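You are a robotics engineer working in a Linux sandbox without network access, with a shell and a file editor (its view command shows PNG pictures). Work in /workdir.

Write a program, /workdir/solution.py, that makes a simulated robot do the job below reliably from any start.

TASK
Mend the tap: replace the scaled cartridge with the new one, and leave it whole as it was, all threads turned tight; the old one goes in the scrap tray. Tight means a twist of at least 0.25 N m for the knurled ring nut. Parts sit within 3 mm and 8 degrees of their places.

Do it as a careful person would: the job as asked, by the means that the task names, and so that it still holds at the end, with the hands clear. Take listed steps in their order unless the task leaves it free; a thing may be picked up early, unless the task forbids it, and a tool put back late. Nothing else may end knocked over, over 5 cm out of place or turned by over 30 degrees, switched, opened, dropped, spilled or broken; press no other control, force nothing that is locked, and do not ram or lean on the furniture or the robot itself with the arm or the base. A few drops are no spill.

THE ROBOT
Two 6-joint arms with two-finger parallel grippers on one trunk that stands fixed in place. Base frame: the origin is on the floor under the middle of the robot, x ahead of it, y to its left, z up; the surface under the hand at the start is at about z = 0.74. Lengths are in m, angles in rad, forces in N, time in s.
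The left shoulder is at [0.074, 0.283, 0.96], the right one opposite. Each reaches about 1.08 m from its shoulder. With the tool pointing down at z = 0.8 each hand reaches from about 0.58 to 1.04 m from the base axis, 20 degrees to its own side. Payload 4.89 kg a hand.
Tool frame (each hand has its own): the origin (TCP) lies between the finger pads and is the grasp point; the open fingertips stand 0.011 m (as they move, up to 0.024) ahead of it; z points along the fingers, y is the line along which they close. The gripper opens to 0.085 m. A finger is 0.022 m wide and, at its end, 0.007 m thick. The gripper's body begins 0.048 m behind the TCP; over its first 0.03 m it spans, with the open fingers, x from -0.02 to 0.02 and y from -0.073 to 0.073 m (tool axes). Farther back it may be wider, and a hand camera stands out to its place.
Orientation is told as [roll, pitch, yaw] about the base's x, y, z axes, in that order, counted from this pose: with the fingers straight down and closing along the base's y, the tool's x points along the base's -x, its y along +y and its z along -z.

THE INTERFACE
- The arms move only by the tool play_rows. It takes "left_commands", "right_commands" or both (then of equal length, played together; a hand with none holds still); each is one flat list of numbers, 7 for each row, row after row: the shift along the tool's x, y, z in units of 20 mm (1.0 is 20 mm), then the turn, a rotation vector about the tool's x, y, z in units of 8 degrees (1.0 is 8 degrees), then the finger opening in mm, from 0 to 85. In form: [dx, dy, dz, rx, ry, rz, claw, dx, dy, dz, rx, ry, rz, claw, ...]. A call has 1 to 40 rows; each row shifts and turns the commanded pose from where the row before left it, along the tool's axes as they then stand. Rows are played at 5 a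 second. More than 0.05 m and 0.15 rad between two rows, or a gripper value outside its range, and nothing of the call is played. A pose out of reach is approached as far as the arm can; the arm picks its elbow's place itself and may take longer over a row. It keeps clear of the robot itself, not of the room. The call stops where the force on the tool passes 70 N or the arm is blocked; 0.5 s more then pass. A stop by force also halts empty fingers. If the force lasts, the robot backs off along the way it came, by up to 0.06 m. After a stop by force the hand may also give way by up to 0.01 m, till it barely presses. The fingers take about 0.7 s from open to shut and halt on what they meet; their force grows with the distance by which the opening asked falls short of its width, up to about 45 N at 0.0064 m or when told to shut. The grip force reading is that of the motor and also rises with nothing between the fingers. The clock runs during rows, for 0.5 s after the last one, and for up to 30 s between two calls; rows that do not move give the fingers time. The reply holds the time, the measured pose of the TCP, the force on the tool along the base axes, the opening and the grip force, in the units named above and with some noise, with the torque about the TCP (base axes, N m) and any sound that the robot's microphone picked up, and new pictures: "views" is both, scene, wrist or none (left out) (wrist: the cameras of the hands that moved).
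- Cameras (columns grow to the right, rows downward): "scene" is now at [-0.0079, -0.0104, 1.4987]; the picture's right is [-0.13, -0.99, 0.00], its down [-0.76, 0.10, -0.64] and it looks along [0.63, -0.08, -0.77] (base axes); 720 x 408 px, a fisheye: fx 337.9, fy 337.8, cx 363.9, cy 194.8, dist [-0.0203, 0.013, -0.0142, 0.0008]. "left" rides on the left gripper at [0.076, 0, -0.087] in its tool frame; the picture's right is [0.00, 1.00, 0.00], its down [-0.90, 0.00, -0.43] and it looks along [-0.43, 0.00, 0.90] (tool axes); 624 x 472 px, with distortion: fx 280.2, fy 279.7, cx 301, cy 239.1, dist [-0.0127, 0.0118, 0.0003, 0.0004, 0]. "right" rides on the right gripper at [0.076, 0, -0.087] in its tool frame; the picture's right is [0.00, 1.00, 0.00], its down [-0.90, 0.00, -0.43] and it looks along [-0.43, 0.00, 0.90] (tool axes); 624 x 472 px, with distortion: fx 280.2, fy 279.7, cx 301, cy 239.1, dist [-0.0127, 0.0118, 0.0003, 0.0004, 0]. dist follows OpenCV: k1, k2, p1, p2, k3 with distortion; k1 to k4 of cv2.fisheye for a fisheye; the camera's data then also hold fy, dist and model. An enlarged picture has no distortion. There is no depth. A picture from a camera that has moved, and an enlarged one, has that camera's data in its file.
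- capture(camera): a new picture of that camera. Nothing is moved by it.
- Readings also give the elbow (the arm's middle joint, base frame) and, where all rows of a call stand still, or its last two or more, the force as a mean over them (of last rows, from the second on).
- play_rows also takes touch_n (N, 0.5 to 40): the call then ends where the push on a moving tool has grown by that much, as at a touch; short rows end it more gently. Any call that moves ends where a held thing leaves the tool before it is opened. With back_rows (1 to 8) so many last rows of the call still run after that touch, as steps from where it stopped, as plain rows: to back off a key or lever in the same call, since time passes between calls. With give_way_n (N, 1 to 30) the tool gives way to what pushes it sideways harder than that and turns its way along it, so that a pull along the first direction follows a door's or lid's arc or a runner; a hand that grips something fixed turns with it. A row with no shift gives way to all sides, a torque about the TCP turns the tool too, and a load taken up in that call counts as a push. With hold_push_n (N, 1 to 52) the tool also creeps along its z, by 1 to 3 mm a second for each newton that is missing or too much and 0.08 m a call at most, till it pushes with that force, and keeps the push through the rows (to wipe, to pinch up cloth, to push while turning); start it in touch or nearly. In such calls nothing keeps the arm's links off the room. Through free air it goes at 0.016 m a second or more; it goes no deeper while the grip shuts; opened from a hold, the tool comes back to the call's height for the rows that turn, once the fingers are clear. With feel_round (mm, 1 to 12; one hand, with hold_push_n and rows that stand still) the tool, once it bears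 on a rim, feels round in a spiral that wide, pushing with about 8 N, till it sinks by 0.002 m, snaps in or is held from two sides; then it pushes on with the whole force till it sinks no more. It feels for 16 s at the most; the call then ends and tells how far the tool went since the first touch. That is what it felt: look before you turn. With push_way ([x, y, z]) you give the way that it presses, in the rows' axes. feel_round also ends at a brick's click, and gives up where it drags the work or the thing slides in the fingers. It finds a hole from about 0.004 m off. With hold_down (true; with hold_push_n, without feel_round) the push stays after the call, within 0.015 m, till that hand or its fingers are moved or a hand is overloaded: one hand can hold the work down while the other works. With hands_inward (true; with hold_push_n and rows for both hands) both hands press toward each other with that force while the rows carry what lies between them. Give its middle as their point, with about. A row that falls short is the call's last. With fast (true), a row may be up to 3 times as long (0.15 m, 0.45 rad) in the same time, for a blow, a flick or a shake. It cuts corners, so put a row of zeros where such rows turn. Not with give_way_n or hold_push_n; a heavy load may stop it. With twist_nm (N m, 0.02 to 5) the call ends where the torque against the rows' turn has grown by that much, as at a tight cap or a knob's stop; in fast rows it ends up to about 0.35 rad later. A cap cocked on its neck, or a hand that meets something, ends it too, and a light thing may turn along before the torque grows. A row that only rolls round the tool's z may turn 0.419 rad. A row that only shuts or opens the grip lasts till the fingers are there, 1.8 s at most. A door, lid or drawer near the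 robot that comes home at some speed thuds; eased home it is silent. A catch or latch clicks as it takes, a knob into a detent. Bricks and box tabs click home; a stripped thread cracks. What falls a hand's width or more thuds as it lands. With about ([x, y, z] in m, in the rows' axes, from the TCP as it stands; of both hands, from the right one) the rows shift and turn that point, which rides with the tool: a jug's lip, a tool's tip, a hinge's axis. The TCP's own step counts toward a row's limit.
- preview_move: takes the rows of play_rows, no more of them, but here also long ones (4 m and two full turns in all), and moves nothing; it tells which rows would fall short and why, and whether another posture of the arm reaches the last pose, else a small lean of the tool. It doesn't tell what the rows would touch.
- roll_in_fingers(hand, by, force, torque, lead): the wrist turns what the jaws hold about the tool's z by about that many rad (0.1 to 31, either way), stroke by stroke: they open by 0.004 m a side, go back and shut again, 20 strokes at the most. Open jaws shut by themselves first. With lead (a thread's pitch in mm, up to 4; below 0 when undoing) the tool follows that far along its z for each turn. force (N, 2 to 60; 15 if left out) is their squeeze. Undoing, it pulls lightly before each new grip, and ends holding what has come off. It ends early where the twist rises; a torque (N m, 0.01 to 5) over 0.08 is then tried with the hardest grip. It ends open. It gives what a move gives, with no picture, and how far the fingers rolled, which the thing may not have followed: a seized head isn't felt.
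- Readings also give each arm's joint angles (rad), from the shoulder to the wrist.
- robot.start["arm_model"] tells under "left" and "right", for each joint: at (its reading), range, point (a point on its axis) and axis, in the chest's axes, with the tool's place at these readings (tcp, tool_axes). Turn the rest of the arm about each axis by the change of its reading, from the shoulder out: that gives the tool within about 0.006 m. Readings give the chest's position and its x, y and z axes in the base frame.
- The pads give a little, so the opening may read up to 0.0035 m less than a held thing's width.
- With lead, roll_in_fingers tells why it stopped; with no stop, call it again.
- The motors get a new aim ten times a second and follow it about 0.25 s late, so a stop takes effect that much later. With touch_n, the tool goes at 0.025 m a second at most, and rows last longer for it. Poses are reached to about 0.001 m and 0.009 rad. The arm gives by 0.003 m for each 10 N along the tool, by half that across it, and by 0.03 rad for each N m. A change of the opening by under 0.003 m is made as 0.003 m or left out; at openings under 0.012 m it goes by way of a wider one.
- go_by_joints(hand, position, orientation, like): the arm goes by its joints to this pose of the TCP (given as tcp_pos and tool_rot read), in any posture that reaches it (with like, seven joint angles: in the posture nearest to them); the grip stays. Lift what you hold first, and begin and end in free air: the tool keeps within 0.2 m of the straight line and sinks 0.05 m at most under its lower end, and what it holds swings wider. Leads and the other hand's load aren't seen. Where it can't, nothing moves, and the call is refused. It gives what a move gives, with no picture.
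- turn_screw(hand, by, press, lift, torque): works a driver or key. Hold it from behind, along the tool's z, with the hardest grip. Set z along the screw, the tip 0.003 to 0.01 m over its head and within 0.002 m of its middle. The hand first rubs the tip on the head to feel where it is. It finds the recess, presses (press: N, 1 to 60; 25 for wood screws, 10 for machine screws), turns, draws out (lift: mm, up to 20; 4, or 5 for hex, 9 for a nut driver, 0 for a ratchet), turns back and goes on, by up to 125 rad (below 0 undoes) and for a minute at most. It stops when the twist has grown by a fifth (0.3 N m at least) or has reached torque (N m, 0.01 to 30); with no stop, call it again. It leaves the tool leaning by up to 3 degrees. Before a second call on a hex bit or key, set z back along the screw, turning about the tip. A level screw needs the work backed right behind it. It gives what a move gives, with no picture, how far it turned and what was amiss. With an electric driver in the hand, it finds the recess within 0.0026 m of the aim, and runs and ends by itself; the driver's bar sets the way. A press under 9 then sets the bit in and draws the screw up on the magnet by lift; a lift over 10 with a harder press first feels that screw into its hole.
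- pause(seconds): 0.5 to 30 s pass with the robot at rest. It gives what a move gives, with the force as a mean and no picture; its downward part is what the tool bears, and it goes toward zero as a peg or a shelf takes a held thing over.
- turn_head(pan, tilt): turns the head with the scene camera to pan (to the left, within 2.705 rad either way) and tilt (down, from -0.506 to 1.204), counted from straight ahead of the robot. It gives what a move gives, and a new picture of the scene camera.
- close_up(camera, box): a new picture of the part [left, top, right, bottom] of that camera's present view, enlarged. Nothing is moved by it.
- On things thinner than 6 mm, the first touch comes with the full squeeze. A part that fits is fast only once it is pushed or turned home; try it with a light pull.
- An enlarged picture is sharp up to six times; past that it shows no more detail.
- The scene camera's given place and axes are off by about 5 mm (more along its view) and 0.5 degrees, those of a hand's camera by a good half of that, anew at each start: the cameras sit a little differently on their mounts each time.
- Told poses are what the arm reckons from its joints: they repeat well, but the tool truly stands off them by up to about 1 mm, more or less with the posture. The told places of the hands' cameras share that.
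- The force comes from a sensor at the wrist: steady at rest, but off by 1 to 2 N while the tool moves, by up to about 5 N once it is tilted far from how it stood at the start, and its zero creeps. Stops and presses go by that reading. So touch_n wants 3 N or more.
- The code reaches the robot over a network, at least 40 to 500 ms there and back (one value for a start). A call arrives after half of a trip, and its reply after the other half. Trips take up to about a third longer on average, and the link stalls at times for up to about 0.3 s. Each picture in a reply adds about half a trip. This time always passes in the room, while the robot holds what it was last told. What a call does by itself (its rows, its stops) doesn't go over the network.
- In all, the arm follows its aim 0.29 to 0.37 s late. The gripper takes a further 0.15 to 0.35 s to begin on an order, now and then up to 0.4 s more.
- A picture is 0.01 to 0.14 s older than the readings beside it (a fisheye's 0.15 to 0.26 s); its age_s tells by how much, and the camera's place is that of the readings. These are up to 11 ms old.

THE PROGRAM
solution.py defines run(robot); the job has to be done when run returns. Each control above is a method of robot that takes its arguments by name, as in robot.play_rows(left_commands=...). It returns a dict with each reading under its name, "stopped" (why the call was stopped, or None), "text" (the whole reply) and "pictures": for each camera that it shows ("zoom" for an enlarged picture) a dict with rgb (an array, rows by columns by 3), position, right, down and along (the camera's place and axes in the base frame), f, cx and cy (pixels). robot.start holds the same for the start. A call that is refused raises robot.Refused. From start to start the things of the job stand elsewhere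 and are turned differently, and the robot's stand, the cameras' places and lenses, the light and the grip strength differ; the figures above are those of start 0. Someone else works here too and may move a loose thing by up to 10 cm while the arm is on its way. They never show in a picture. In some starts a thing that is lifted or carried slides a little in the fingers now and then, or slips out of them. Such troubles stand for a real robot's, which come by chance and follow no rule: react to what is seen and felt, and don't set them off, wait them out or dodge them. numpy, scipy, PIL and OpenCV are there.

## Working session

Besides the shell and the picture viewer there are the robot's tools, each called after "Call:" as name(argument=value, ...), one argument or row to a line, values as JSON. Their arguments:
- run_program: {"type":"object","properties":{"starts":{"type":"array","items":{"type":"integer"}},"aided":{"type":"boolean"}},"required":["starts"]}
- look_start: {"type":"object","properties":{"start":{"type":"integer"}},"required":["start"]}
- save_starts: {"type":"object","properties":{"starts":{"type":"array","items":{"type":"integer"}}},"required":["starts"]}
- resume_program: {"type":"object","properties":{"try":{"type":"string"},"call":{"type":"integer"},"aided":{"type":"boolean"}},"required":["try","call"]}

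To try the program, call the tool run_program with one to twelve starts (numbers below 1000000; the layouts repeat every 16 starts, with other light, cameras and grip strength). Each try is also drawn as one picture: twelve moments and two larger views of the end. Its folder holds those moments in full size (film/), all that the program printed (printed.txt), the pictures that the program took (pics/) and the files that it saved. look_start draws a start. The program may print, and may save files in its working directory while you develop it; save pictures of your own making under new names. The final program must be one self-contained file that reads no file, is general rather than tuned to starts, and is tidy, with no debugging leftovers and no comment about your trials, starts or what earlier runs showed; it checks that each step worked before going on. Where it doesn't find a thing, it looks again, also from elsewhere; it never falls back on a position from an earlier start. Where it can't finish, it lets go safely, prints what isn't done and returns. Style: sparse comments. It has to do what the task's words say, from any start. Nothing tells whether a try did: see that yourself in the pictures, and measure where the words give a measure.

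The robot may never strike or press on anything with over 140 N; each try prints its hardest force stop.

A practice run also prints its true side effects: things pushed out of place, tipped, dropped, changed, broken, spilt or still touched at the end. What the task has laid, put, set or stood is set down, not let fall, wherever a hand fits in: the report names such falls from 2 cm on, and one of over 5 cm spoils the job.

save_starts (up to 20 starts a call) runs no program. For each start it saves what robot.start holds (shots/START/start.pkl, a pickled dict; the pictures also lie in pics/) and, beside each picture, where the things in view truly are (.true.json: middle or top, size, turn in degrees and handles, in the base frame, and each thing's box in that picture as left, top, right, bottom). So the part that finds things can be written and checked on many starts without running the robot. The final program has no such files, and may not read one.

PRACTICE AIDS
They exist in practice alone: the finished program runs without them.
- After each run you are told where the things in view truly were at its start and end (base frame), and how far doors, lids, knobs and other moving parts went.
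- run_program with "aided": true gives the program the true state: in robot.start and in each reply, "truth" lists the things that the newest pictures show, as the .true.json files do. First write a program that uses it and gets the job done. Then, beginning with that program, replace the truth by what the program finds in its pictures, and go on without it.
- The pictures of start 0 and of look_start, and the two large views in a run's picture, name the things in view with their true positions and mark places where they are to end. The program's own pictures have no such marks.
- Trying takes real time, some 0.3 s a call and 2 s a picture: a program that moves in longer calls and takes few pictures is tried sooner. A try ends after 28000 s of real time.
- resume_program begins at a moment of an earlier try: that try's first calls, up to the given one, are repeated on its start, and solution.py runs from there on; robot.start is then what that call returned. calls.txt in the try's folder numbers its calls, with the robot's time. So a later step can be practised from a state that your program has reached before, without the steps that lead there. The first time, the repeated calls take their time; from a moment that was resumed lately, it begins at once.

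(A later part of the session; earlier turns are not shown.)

```bash
cd /workdir; cat runs/020_start12/log.txt | cut -c1-220 | head -90
```

```text
[4 6s]    calibrate left 0.74 
[7 11s]    calibrate right 0.72 
[11 13s] == take_off lever
[17 32s]    inspect left tap 0.34 err [ 0.4  0.4 -3.3] yaw 0.1 tilt 0.2/0 
[17 32s]    measure_tap left err [-0.2  0.8  0. ] yaw 0.1 tilt 0.0/0 at [739.1  72.7] 10.1 
[26 55s]    ! {'heard': 'pop'}
[34 72s]    check_load left 0.34 seen [  2.2  -0.7 -26.8] [ 0.2 -2.5  1.2] held [  2.6  -0.3 -26.8] [ 0.2 -2.5  1.2] err [ 0.6  1.6 -4.6] yaw 1.1 tilt 2.5/0 
[37 79s]    lower left -3.1 at [883.7 190.7 763.8] 
[40 82s]    glance left lever 0.34 err [-1.6  1.8 -0.1] yaw 1.3 tilt 0.1/0 off [-2.6  0.2 -0. ] 
[40 82s] == take_off dome
[46 97s]    inspect left tap 0.40 err [ 1.5  1.  -0.5] yaw 0.2 tilt 0.4/0 
[46 97s]    measure_tap left err [0.6 0.9 0. ] yaw 0.2 tilt 0.0/0 at [739.9  72.8] 10.2 
[55 122s]    ! {'heard': 'pop'}
[63 139s]    check_load left 0.52 seen [ -1.3  -0.1 -28.8] [-0.2 -0.3 -0.1] held [ -0.9   0.1 -28.6] [-0.2 -0.3 -0.1] err [-1.4  0.7  0.4] yaw 0.3 tilt 0.2/0 
[66 146s]    lower left 0.2 at [821.9 425.1 768.8] 
[69 150s]    glance left dome 0.51 err [-0.5  0.7  0. ] yaw 0.2 tilt 0.0/0 off [ 1.5 -0.3  0. ] 
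[69 150s] == take_off ring nut
[73 161s]    inspect left tap 0.39 err [-0.8  0.5 -2.2] yaw 0.1 tilt 0.5/0 
[73 161s]    measure_tap left err [0.2 0.9 0. ] yaw 0.1 tilt 0.0/0 at [739.6  72.8] 10.1 
[101 234s]    check_load left 0.66 seen [ -0.2  -0.5 -36.1] [-0.1 -0.5 -0.1] held [ -0.   -0.3 -36.2] [-0.1 -0.5 -0.1] err [-1.3  0.5 -0.9] yaw 0.1 tilt 0.6/0 
[104 240s]    lower left -0.1 at [680.  195.8 776.1] 
[107 244s]    glance left ring nut 0.62 err [-1.2  0.4 -0. ] yaw 0.1 tilt 0.2/0 off [-0.1  0.4  0.1] 
[107 244s] == scrap old cartridge
[112 257s]    inspect left tap 0.47 err [ 1.   0.8 -0.4] yaw 0.3 tilt 0.2/0 
[112 257s]    measure_tap left err [0.5 1.  0. ] yaw 0.3 tilt 0.0/0 at [737.9  72.5] 11.3 
[129 296s]    glance left scrap tray 0.39 err [ 3.2  0.2 26.7] yaw 90.6 tilt 0.0/0 off [ 0.2  3.  -0.1] 
[130 296s]    check_load left 0.57 seen [  1.8  -1.  -54. ] [-0.5 -0.4  4.1] held [  1.6  -0.4 -53.5] [-0.5 -0.4  4.1] err [ 1.2  1.6 -1.7] yaw 4.1 tilt 0.8/0 
[133 306s]    lower left -2.1 at [ 770.5 -110.1  795.4] 
[136 310s]    glance left old cartridge 0.54 err [0.8 0.5 0.4] yaw 1.3 tilt 0.2/0 off [-0.7  0.2 -0. ] 
[136 310s] == fit new cartridge
[141 324s]    inspect left new cartridge 0.50 err [-2.1 -0.4 -0.7] yaw -91.4 tilt 0.6/0 
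[148 347s]    glance left tap 0.48 err [-0.7  1.4 -1.1] yaw 0.2 tilt 0.7/0 off [-1.2  0.4  0.2] 
[149 347s]    check_load left 0.16 seen [ 10.1  -0.3 -64.9] [  3.4   0.8 158.7] held [  0.   0. -51.] [  -0.   -0. -180.] err [ 1.8  1.6 -0.6] yaw -90.4 tilt 0.2/1 
[151 353s]    lower left 22.1 at [738.3  73.1 913.1] 
[159 367s]    inspect left tap 0.57 err [ 0.7  1.  -0.4] yaw 0.3 tilt 0.3/0 
[159 367s]    measure_tap left err [0.2 0.6 0. ] yaw 0.3 tilt 0.0/0 at [737.7  72.1] 11.3 
[162 376s]    check_load left 0.21 seen [-12.8  -0.3 -49.6] [ 15.5   3.5 163.2] held [  0.   0. -51.] [  -0.   -0. -180.] err [-0.3  1.4  2. ] yaw -89.6 tilt 0.3/3 
[164 381s]    lower left 24.0 at [737.5  73.  915. ] 
[172 395s]    inspect left tap 0.58 err [ 0.7  1.  -0.3] yaw 0.4 tilt 0.3/0 
[172 395s]    measure_tap left err [0.2 0.5 0. ] yaw 0.4 tilt 0.0/0 at [737.7  72. ] 11.4 
[175 403s]    check_load left 0.47 seen [ -0.8   1.2 -53.3] [ -3.3  -0.3 173.1] held [ -0.6   1.5 -53.4] [ -3.3  -0.3 173.1] err [ 1.5 -0.4 -1.3] yaw -97.2 tilt 1.9/2 
[177 410s]    lower left 7.5 at [734.9  72.6 900.8] 
[179 413s]    press left  z 0.8986 F 20.0
[183 420s]    press left  z 0.8979 F 21.2
[187 427s]    press left  z 0.8976 F 19.8
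[191 433s]    press left  z 0.8977 F 20.0
[195 440s]    press left  z 0.8976 F 20.2
[199 447s]    press left  z 0.8976 F 19.9
[203 454s]    press left  z 0.8979 F 22.0
[207 460s]    press left  z 0.8975 F 19.9
[211 467s]    press left  z 0.8978 F 20.4
[220 483s]    press left  z 0.9332 F 26.1
[222 487s] PRINT Setback: the new cartridge is not seated
[230 497s] == seek new cartridge
[230 497s]    changes new cartridge [(0.82, 0.43), (0.77, 0.3), (0.82, -0.11), (0.88, 0.09), (0.93, 0.23), (0.96, 0.09)] 
[234 515s]    inspect left new cartridge 0.10 err [  86.8  349.1 -105.7] yaw 125.0 tilt 3.4/4 
[240 531s]    inspect left new cartridge 0.15 err [  -5.3  187.  -110.9] yaw 70.3 tilt 89.1/4 
[245 542s]    inspect right new cartridge 0.24 err [  32.4 -181.3 -117.9] yaw -38.6 tilt 0.8/4 
[253 566s]    inspect left new cartridge 0.14 err [105.8 -13.1 -97.1] yaw 101.5 tilt 90.2/4 
[256 575s]    inspect left new cartridge 0.12 err [ 185.4  120.4 -105.3] yaw -121.3 tilt 87.2/4 
[258 578s]    inspect left new cartridge 0.01 err [ 251.3   -9.9 -105.1] yaw -149.2 tilt 89.1/4 
[264 590s]    inspect left new cartridge 0.40 err [-0.3 -2.1  0.8] yaw 91.6 tilt 2.6/4 
[264 590s] == fit new cartridge
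[270 606s]    inspect left new cartridge 0.50 err [ 0.5  0.6 -0.3] yaw -2.9 tilt 3.5/4 
[280 634s]    ! {'stopped': 'stopped in row 13 (left hand): the held thing left the tool; the commanded pose is now the measured one'}
[280 634s] PRINT Setback: the left arm was stopped: stopped in row 13 (left hand): the held thing left the tool; the commanded pose is now the measured one
[290 649s] == seek new cartridge
[290 649s]    changes new cartridge [(0.82, 0.43), (0.77, 0.3), (0.82, -0.11), (0.88, 0.09), (0.99, 0.05), (0.74, -0.12)] 
[294 667s]    inspect left new cartridge 0.11 err [  84.2  348.4 -110. ] yaw 134.0 tilt 0.7/4 
[300 682s]    inspect left new cartridge 0.15 err [  -5.5  188.2 -117.1] yaw 71.3 tilt 89.5/4 
[305 694s]    inspect right new cartridge 0.25 err [  51.2 -186.3 -108.6] yaw 53.1 tilt 7.2/4 
[313 716s]    inspect left new cartridge 0.15 err [ 105.6   15.1 -123.7] yaw 100.0 tilt 90.2/4 
[316 722s]    inspect left new cartridge 0.03 err [ 253.4  -38.1 -115.2] yaw -26.3 tilt 91.6/4 
[321 736s]    inspect right new cartridge 0.59 err [  34.  -182.5 -106. ] yaw -126.4 tilt 0.2/4 
[329 757s]    inspect left new cartridge 0.52 err [-0.2  1.1  0.4] yaw 2.6 tilt 2.6/4 
[329 757s] == fit new cartridge
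[335 771s]    inspect left new cartridge 0.47 err [ 1.5 -1.6  0.5] yaw -178.1 tilt 2.7/4 
[355 821s]    inspect left tap 0.59 err [ 0.5  1.  -0.2] yaw 0.3 tilt 0.3/0 
[355 821s]    measure_tap left err [0.2 0.5 0. ] yaw 0.3 tilt 0.0/0 at [737.7  72. ] 11.3 
[357 824s]    check_load left 0.54 seen [ -2.4  -0.3 -52.3] [-0.5  3.8 -7. ] held [ -2.2  -0.3 -52. ] [-0.5  3.8 -7. ] err [ 4.   1.7 -1.1] yaw 178.0 tilt 4.4/4 
[359 829s]    lower left 21.2 at [736.9  71.4 913.2] 
[368 848s]    inspect left tap 0.37 err [-0.4  0.9 -1.9] yaw 0.3 tilt 0.4/0 
[368 848s]    measure_tap left err [0.3 1.  0. ] yaw 0.3 tilt 0.0/0 at [737.8  72.5] 11.3 
[370 850s]    check_load left 0.56 seen [ -2.   -0.1 -55.3] [-0.7  2.7 -8.1] held [ -1.8  -0.3 -55.4] [-0.7  2.7 -8.1] err [ 4.   1.4 -1.2] yaw -177.8 tilt 1.2/1 
[372 857s]    lower left 7.6 at [737.6  71.9 903. ] 
[374 860s]    press left  z 0.9003 F 19.8
[378 867s]    press left  z 0.9000 F 20.8
[382 873s]    press left  z 0.8997 F 19.8
[386 880s]    press left  z 0.8995 F 21.1
[390 887s]    press left  z 0.8992 F 19.6
```

```bash
cd /workdir && ls && ls dev dev/src runs | head -120 && wc -l dev/src/* && cat dev/src/1_geometry.py dev/src/2_vision.py
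```

```text
dev
pics
runs
shots
solution.py
start0
tmp
dev:
aided1.py
build.sh
e10.py
e11.py
e12.py
g1.py
g2.py
g3.py
g4.py
g5.py
g6.py
g7.py
g8.py
h1.py
h2.py
harness.py
lay.py
lib0.py
m0.py
mock.py
mont.py
pr.sh
src
sub.py
tools.py
v0.py
vis.py

dev/src:
1_geometry.py
2_vision.py
3_arm.py
4_bench.py
5_job.py

runs:
002_start1
003_start0
004_start0
005_start0
006_start0
008_start0
009_start0
010_start0
011_start0
012_start0
013_start0
014_start1
014_start3
014_start5
014_start7
015_start7
016_start7
017_start15
017_start8
018_start0
018_start1
018_start15
018_start18
018_start3
018_start4
018_start5
018_start8
019_start12
019_start13
020_start12
020_start13
  194 dev/src/1_geometry.py
  150 dev/src/2_vision.py
  154 dev/src/3_arm.py
  288 dev/src/4_bench.py
  413 dev/src/5_job.py
 1199 total
"""Replaces the cartridge of a mixer tap: lever, dome, ring nut and cartridge come off, and go back in reverse order."""
import copy
from functools import cached_property
from itertools import product

import cv2
import numpy as np
from scipy import ndimage
from scipy.spatial import cKDTree
from scipy.spatial.distance import cdist
from scipy.spatial.transform import Rotation

MM = 0.001
DEG = np.pi / 180
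UP = np.array([0.0, 0.0, 1.0])
TABLE = 0.74
norm = np.linalg.norm


class Setback(Exception):
    """A step did not work out."""


# Geometry

def turn(x=0.0, y=0.0, z=0.0):
    return cv2.Rodrigues(np.array([x, y, z], float))[0]


def wrap(angle):
    return (angle + np.pi) % (2 * np.pi) - np.pi


def heading(way):
    return np.arctan2(way[1], way[0])


def fan(limit, step):
    """Angles to both sides of zero, the smallest first; limit and step in degrees."""
    return [a * DEG for a in sorted(range(-limit, limit + 1, step), key=abs) if a > -180]


class Pose:
    def __init__(self, p=(0, 0, 0), R=np.eye(3)):
        self.p, self.R = np.array(p, float), R

    def __mul__(self, other):
        return Pose(self(other.p), self.R @ other.R)

    def __call__(self, points):
        return np.asarray(points) @ self.R.T + self.p

    def __add__(self, shift):
        return Pose(self.p + shift, self.R)

    def screwed(self, rise=0.0, angle=0.0):
        return self * Pose(rise * UP, turn(z=angle))

    @property
    def inv(self):
        return Pose(-self.p @ self.R, self.R.T)

    @property
    def rotvec(self):
        return Rotation.from_matrix(self.R).as_rotvec()

    @property
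    def tilt(self):
        return np.arccos(np.clip(self.R[2, 2], -1, 1))

    @property
    def lean(self):
        side = np.array([-self.R[1, 2], self.R[0, 2], 0])
        return side / (norm(side) + 1e-12) * self.tilt

    @property
    def yaw(self):
        return np.arctan2(self.R[1, 0] - self.R[0, 1], self.R[0, 0] + self.R[1, 1])


def standing(place, z, yaw):
    return Pose([place[0], place[1], z], turn(z=yaw))


class Shape:
    """A solid of tubes and boxes, given in mm, and the edges by which it shows in a picture."""

    def __init__(self, tubes=(), boxes=(), rims=(), walls=(), lines=(), step=2.0):
        self.tubes = np.reshape(tubes, (-1, 4)) * MM
        self.boxes = np.reshape([np.hstack(box) for box in boxes], (-1, 7)) * ([MM] * 3 + [MM / 2] * 3 + [DEG])
        self.walls, self.step = np.reshape(walls, (-1, 3)) * MM, step * MM
        edges = [self.line(*np.multiply(ends, MM)) for corners in lines for ends in zip(corners, corners[1:])]
        for r, z, *middle in rims:
            a = np.linspace(0, 2 * np.pi, max(16, int(2 * np.pi * r / step)), endpoint=False)
            out = np.c_[np.cos(a), np.sin(a), 0 * a]
            edges.append(np.c_[(r * out + [*(middle or (0, 0)), z]) * MM, np.cross(UP, out)])
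        self.edges = np.vstack(edges)

    def line(self, a, b):
        n = max(2, int(norm(b - a) / self.step))
        return np.c_[a + np.outer((np.arange(n) + 0.5) / n, b - a), np.tile((b - a) / norm(b - a), (n, 1))]

    @property
    def points(self):
        return self.edges[::5, :3]

    def topped(self, other, z):
        both = copy.copy(self)
        both.tubes = np.vstack([self.tubes, other.tubes * [0, 1, 1, 1] + [0, 0, z, z]])
        both.boxes = np.vstack([self.boxes, other.boxes + [0, 0, z, 0, 0, 0, 0]])
        both.walls = np.vstack([self.walls, other.walls + [0, z, z]])
        edges = np.vstack([self.edges, other.edges + [0, 0, z, 0, 0, 0]])
        both.edges = edges[both.distance(edges[:, :3]) > -MM]
        return both

    def beyond(self, P):
        """For each tube and box, how far the points lie beyond its faces."""
        x, y, z = np.moveaxis(P, -1, 0).astype(np.float32, order='C')
        r = np.sqrt(x * x + y * y)
        for r0, r1, z0, z1 in self.tubes.tolist():
            yield np.array([np.maximum((r0 or -1) - r, r - r1), np.maximum(z0 - z, z - z1)])
        for x0, y0, z0, dx, dy, dz, slope in np.float32(self.boxes):
            c, s, u, w = np.cos(slope), np.sin(slope), x - x0, z - z0
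            yield np.array([abs(c * u + s * w) - dx, abs(y - y0) - dy, abs(c * w - s * u) - dz])

    def distance(self, P):
        return np.min([norm(np.maximum(g, 0), axis=0) + np.minimum(g.max(0), 0) for g in self.beyond(P)], 0)

    def hides(self, P, eye):
        rays = (eye - P) / norm(eye - P, axis=1)[:, None]
        reach = np.arange(1, 30) ** 1.3 * self.step / 2
        return np.min([g.max(0) for g in self.beyond(P + reach[:, None, None] * rays)], (0, 1)) < -0.2 * self.step

    def outline(self, pose, eye, most=2000):
        """Points on the edges that show from the eye, and the edges' directions there."""
        eye, edges = pose.inv(eye), [self.edges]
        for (r, z0, z1), side in product(self.walls, (-1, 1)):
            if norm(eye[:2]) > 1.3 * r:
                out = r * turn(z=heading(eye) + side * np.arccos(r / norm(eye[:2])))[:, 0]
                edges.append(self.line(out + z0 * UP, out + z1 * UP))
        edges = np.vstack(edges)
        P, T = np.hsplit(edges[::len(edges) // most + 1], 2)
        seen = ~self.hides(P, eye) & (norm(np.cross(T, eye - P), axis=1) > 0.3 * norm(eye - P, axis=1))
        return pose(P[seen]), T[seen] @ pose.R.T


def rectangle(x0, x1, y, z):
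    return [(x0, y, z), (x1, y, z), (x1, -y, z), (x0, -y, z), (x0, y, z)]


def mirrored(*lines):
    return [[(x, side * y, z) for x, y, z in line] for line in lines for side in (-1, 1)]


def pan(x, y, z, corner):
    boxes, lines = [((0, 0, 2), (2 * x, 2 * y, 4), 0)], []
    for s in (-1, 1):
        boxes += [((s * (x - 1), 0, z / 2), (2, 2 * y, z), 0), ((0, s * (y - 1), z / 2), (2 * x, 2, z), 0)]
        lines += [[(s * x, corner - y, z), (s * x, y - corner, z)], [(corner - x, s * y, z), (x - corner, s * y, z)]]
    return Shape(boxes=boxes, lines=lines, step=4)


# Each shape stands on its origin; x runs along the spout, the lever's arm or the cartridge's lug.
TAP = Shape(
    tubes=[(0, 32, 25, 29), (0, 27.5, 25, 100), (18, 27.5, 100, 112), (18, 21, 112, 125)],
    boxes=[((10, 0, 12.5), (150, 160, 25), 0), ((65, 0, 83), (92, 28, 16), 8)],
    rims=[(32, 27), (27.5, 112)], walls=[(27.5, 30, 112)],
    lines=[rectangle(-65, 85, 80, 25), rectangle(-65, 85, 80, 0)], step=3)
LEVER = Shape(
    tubes=[(0, 24, 1, 22), (0, 22.6, 0, 23.3), (0, 13, 23, 26)], boxes=[((53, 0, 24), (67, 20.6, 6.4), 8)],
    rims=[(22.8, 0), (24, 1.2), (22.7, 23.3), (2.5, 27.5, 6, 4), (2.5, 27.5, 6, -4)], walls=[(24, 1, 21)],
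    lines=[rectangle(-4.8, 4.8, 4.8, 0)]
    + mirrored(*[[(23, 9.9, z), (x, 9.9, z + 8.8), (x, 0, z + 8.8)] for x, z in ((86.2, 16.5), (85.3, 23.1))]))
DOME = Shape(
    tubes=[(25.5, 27.5, 0, 29), (23.5, 26, 29, 32), (20, 24, 32, 34.5), (13.3, 21, 34.5, 36.5)],
    rims=[(27.5, 0), (25.5, 0), (27.3, 29), (13.3, 37)], walls=[(27.5, 0, 29)])
NUT = Shape(
    tubes=[(21.2, 24, 0, 24), (12.7, 23, 22, 25.4)],
    rims=[(24, 0.3), (21.8, 0), (24, 24), (22.6, 25.4), (12.7, 25.4), (12.7, 22)], walls=[(24.2, 1, 24)])
CARTRIDGE = Shape(
    tubes=[(0, 17.5, 0, 36.4), (0, 12.3, 36, 45.6)], boxes=[((0, 0, 55), (8.6, 8.6, 18), 0), ((19, 0, 26), (3, 6, 18), 0)],
    rims=[(17.3, 0.5), (16.9, 36.4), (12.5, 36.4), (12.5, 45.3)], walls=[(17.5, 1, 36), (12.5, 37, 45)],
    lines=[rectangle(-4.3, 4.3, 4.3, 63.8), rectangle(-4.5, 4.5, 4.5, 46)]
    + mirrored([(4.5, 4.5, 46), (4.5, 4.5, 64)], [(-4.5, 4.5, 46), (-4.5, 4.5, 64)], [(17.3, 3, 17), (17.3, 3, 35)],
               [(20.4, 0, 35), (20.4, 3, 35), (20.4, 3, 17), (20.4, 0, 17)]), step=1.5)
DISH = pan(55, 55, 11, 10)
TRAY = pan(70, 60, 27, 12)
LEAFLET = Shape(
    boxes=[((0, 0, 1), (194, 420, 2), 0), ((18, 0, 133), (8, 420, 305), 30.2), ((-38, 0, 70), (90, 256, 140), 0)],
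    lines=mirrored([(96, 210, 2), (-97, 210, 2), (-97, 0, 2)], [(96, 210, 2), (-57, 210, 265), (-57, 0, 265)]), step=10)
FINGERS = Shape(
    boxes=[((0, 0, 63), (40, 146, 30), 0)],
    lines=mirrored([(11, 42.8, -8), (11, 42.8, 24)], [(-8, 42.8, -11), (8, 42.8, -11)], [(-11, 44, -8), (-11, 44, 25)],
                   [(-9.5, 43.8, -10.2), (-9.5, 48.8, -10.2)]), step=1)


# Pictures

CELL = 0.005
GRID = np.stack(np.meshgrid(np.arange(0.25, 1.3, CELL), np.arange(-0.8, 0.8, CELL), TABLE, indexing='ij'), -1)[:, :, 0]
WORK_AREA = (abs(GRID[..., 0] - 0.78) < 0.26) & (abs(GRID[..., 1]) < 0.52)


def lookup(plan, P):
    i, j = np.moveaxis(np.rint((P[..., :2] - GRID[0, 0, :2]) / CELL).astype(int), -1, 0)
    return plan[np.clip(i, 0, plan.shape[0] - 1), np.clip(j, 0, plan.shape[1] - 1)]


def peaks(plan, least, apart, most):
    places = []
    while plan.max() > least and len(places) < most:
        places.append(GRID.reshape(-1, 3)[plan.argmax()])
        plan = plan * (norm(GRID - places[-1], axis=2) > apart)
    return places


class View:
    """An undistorted picture, its camera and its edges."""

    def __init__(self, picture, correction=Pose()):
        self.rgb = np.ascontiguousarray(picture['rgb'])
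        self.f, self.middle = float(picture['f']), np.array([picture['cx'], picture['cy']])
        axes = Rotation.from_matrix(np.c_[picture['right'], picture['down'], picture['along']]).as_matrix()
        self.camera = Pose(picture['position'], axes) * correction
        self.size = np.array(self.rgb.shape[1::-1])
        smooth = cv2.GaussianBlur(self.rgb.astype(np.float32), (0, 0), 1.0)
        gx, gy = (cv2.Sobel(smooth, -1, *d, scale=1 / 8) for d in ((1, 0), (0, 1)))
        a, b = (gx * gx - gy * gy).mean(2), (2 * gx * gy).mean(2)
        slope, angle = np.hypot(a, b) ** 0.5, np.arctan2(b, a) / 2
        grain = max(0.35, np.percentile(slope, 30))
        dx, dy = ((100 * slope * g(angle)).astype(np.int16) for g in (np.cos, np.sin))
        v, u = np.nonzero(cv2.Canny(dx, dy, 250 * grain, 450 * grain, L2gradient=True))
        self.angle = angle[v, u]
        normal = np.c_[np.cos(self.angle), np.sin(self.angle)]
        before, here, after = (ndimage.map_coordinates(slope, (np.c_[u, v] + k * normal).T[::-1], order=1)
                               for k in (-1, 0, 1))
        peak = np.clip((after - before) / (2 * np.maximum(2 * here - before - after, 1e-3)), -1, 1)
        self.edges = np.c_[u, v] + peak[:, None] * normal
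        self.strength = here / (here + 0.22 * np.sqrt(smooth[v, u].mean(1) + 10))
        self.tree = cKDTree(self.key(self.edges, self.angle))
        self.maps = {}

    @staticmethod
    def key(uv, angle):
        return np.c_[uv, 2.5 * np.cos(2 * angle), 2.5 * np.sin(2 * angle)]

    def project(self, P):
        Q = self.camera.inv(P)
        return self.middle + self.f * Q[..., :2] / np.maximum(Q[..., 2:], 1e-3)

    def shows(self, P):
        uv = self.project(P)
        return ((uv > 2) & (uv < self.size - 3)).all(-1)

    def plan(self, image, height=0.0):
        """The image as it falls on the grid, at a height over the table."""
        uv = self.project(GRID + height * UP).astype(np.float32)
        return cv2.remap(image.astype(np.float32), uv, None, cv2.INTER_LINEAR)

    @cached_property
    def tint(self):
        """The colour of each pixel against that of the table, whatever its brightness."""
        tint = np.log(cv2.blur(self.rgb, (3, 3)) + np.float32(8))
        tint -= tint.mean(2, keepdims=True)
        return tint - np.median(self.plan(tint)[WORK_AREA & self.shows(GRID)], 0)

    def edge_distance(self, keep):
        u, v = np.clip(np.rint(self.edges[keep]), 0, self.size - 1).astype(int).T
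        empty = np.ones(self.rgb.shape[:2], np.uint8)
        empty[v, u] = 0
        return cv2.distanceTransform(empty, cv2.DIST_L2, 3)

    def normals(self, P, T):
        along = self.project(P + T * MM) - self.project(P)
        return np.arctan2(along[:, 0], -along[:, 1])

    def match(self, P, T, slack):
        """For each model point: the way across its edge, the miss along that way, and the quality of the match."""
        angle, depth = self.normals(P, T), self.camera.inv(P)[:, 2]
        d, i = self.tree.query(self.key(self.project(P), angle), k=4)
        quality = self.strength[i] * np.exp(-0.5 * d ** 2 / ((slack * self.f / depth) ** 2 + 0.7)[:, None])
        quality *= np.cos(self.angle[i] - angle[:, None]) ** 16
        found = self.edges[i[np.arange(len(P)), quality.argmax(1)]]
        rays = np.c_[(found - self.middle) / self.f, np.ones(len(P))] @ self.camera.R.T
        across = np.cross(P - self.camera.p, T)
        across /= norm(across, axis=1)[:, None] + 1e-12
        return across, (rays * across).sum(1) * depth, quality.max(1)

    def nearness(self, blur):
        if blur not in self.maps:
            self.maps[blur] = maps = np.zeros((12, *self.rgb.shape[:2]), np.float32)
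            for k, least in product(range(12), (0.3, 0.65)):
                keep = (np.cos(2 * self.angle - k * np.pi / 6) > np.cos(30 * DEG)) & (self.strength > least)
                maps[k] += 0.5 / (1 + np.minimum(self.edge_distance(keep) / blur, 9) ** 3)
        return self.maps[blur]

    def sweep(self, shape, pose, shifts, step):
        P, T = shape.outline(pose, self.camera.p, 200)
        bins = np.rint(self.normals(P, T) * 12 / np.pi).astype(int) % 12
        *across, depth = np.float32(self.camera.inv(P).T)[:, None] + np.float32(shifts @ self.camera.R).T[..., None]
        u, v = (np.clip(a * (self.f / depth) + float(c + 0.5), 0, int(n - 1)).astype(np.int32)
                for a, c, n in zip(across, self.middle, self.size))
        blur = 1.5 ** round(np.log(max(1.3, 0.8 * step * self.f / norm(pose.p - self.camera.p))) / np.log(1.5))
        return self.nearness(blur)[bins, v, u].mean(1)


def settle(views, shape, pose, spread, slack=1.5 * MM, axes=np.eye(3)):
    """Draws a pose onto the edges; gives the score and the pose. spread: how far it may shift and turn on each axis."""
    spread, moved = np.array(spread, float), np.zeros(6)
    for k, width in enumerate(np.geomspace(slack, 0.2 * MM, 9)):
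        if k % 4 == 0:
            outlines = [(view, *shape.outline(pose, view.camera.p)) for view in views]
            outlines = [(view, pose.inv(P)[view.shows(P)], (T @ pose.R)[view.shows(P)]) for view, P, T in outlines]
        if any(min(len(Q), len(view.edges)) < 30 for view, Q, _ in outlines):
            return 0.0, pose
        P = np.vstack([pose(Q) for _, Q, _ in outlines])
        matches = [view.match(pose(Q), T @ pose.R.T, width) for view, Q, T in outlines]
        across, miss, quality = map(np.concatenate, zip(*matches))
        J = np.c_[across @ axes, np.cross(P - pose.p, across) @ axes] * spread
        weighted = J.T * quality / (0.6 * MM) ** 2
        change = np.linalg.solve(weighted @ J + np.eye(6), weighted @ miss - moved)
        moved += change
        change *= spread
        pose = Pose(pose.p + axes @ change[:3], turn(*axes @ change[3:]) @ pose.R)
    return quality.mean(), pose


def search(views, shape, guesses, extent, step, spread, axes=np.eye(3), keep=4):
    """The best fit near any of the guessed poses. extent: how far to look along each axis."""
    grid = np.meshgrid(*[np.arange(-round(e / step), round(e / step) + 1) * step for e in extent])
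    shifts = np.reshape(grid, (3, -1)).T @ axes.T
    tries = []
    for guess in guesses:
        scores = sum(view.sweep(shape, guess, shifts, step) for view in views)
        for _ in range(2):
            shift = shifts[scores.argmax()]
            tries.append((scores.max(), guess + shift))
            scores[norm(shifts - shift, axis=1) < 1.5 * step] = 0
    tries.sort(key=lambda t: -t[0])
    return best(settle(views, shape, pose, spread, step, axes) for _, pose in tries[:keep])


def best(fits):
    return max(fits, key=lambda fit: fit[0], default=(0.0, None))
```

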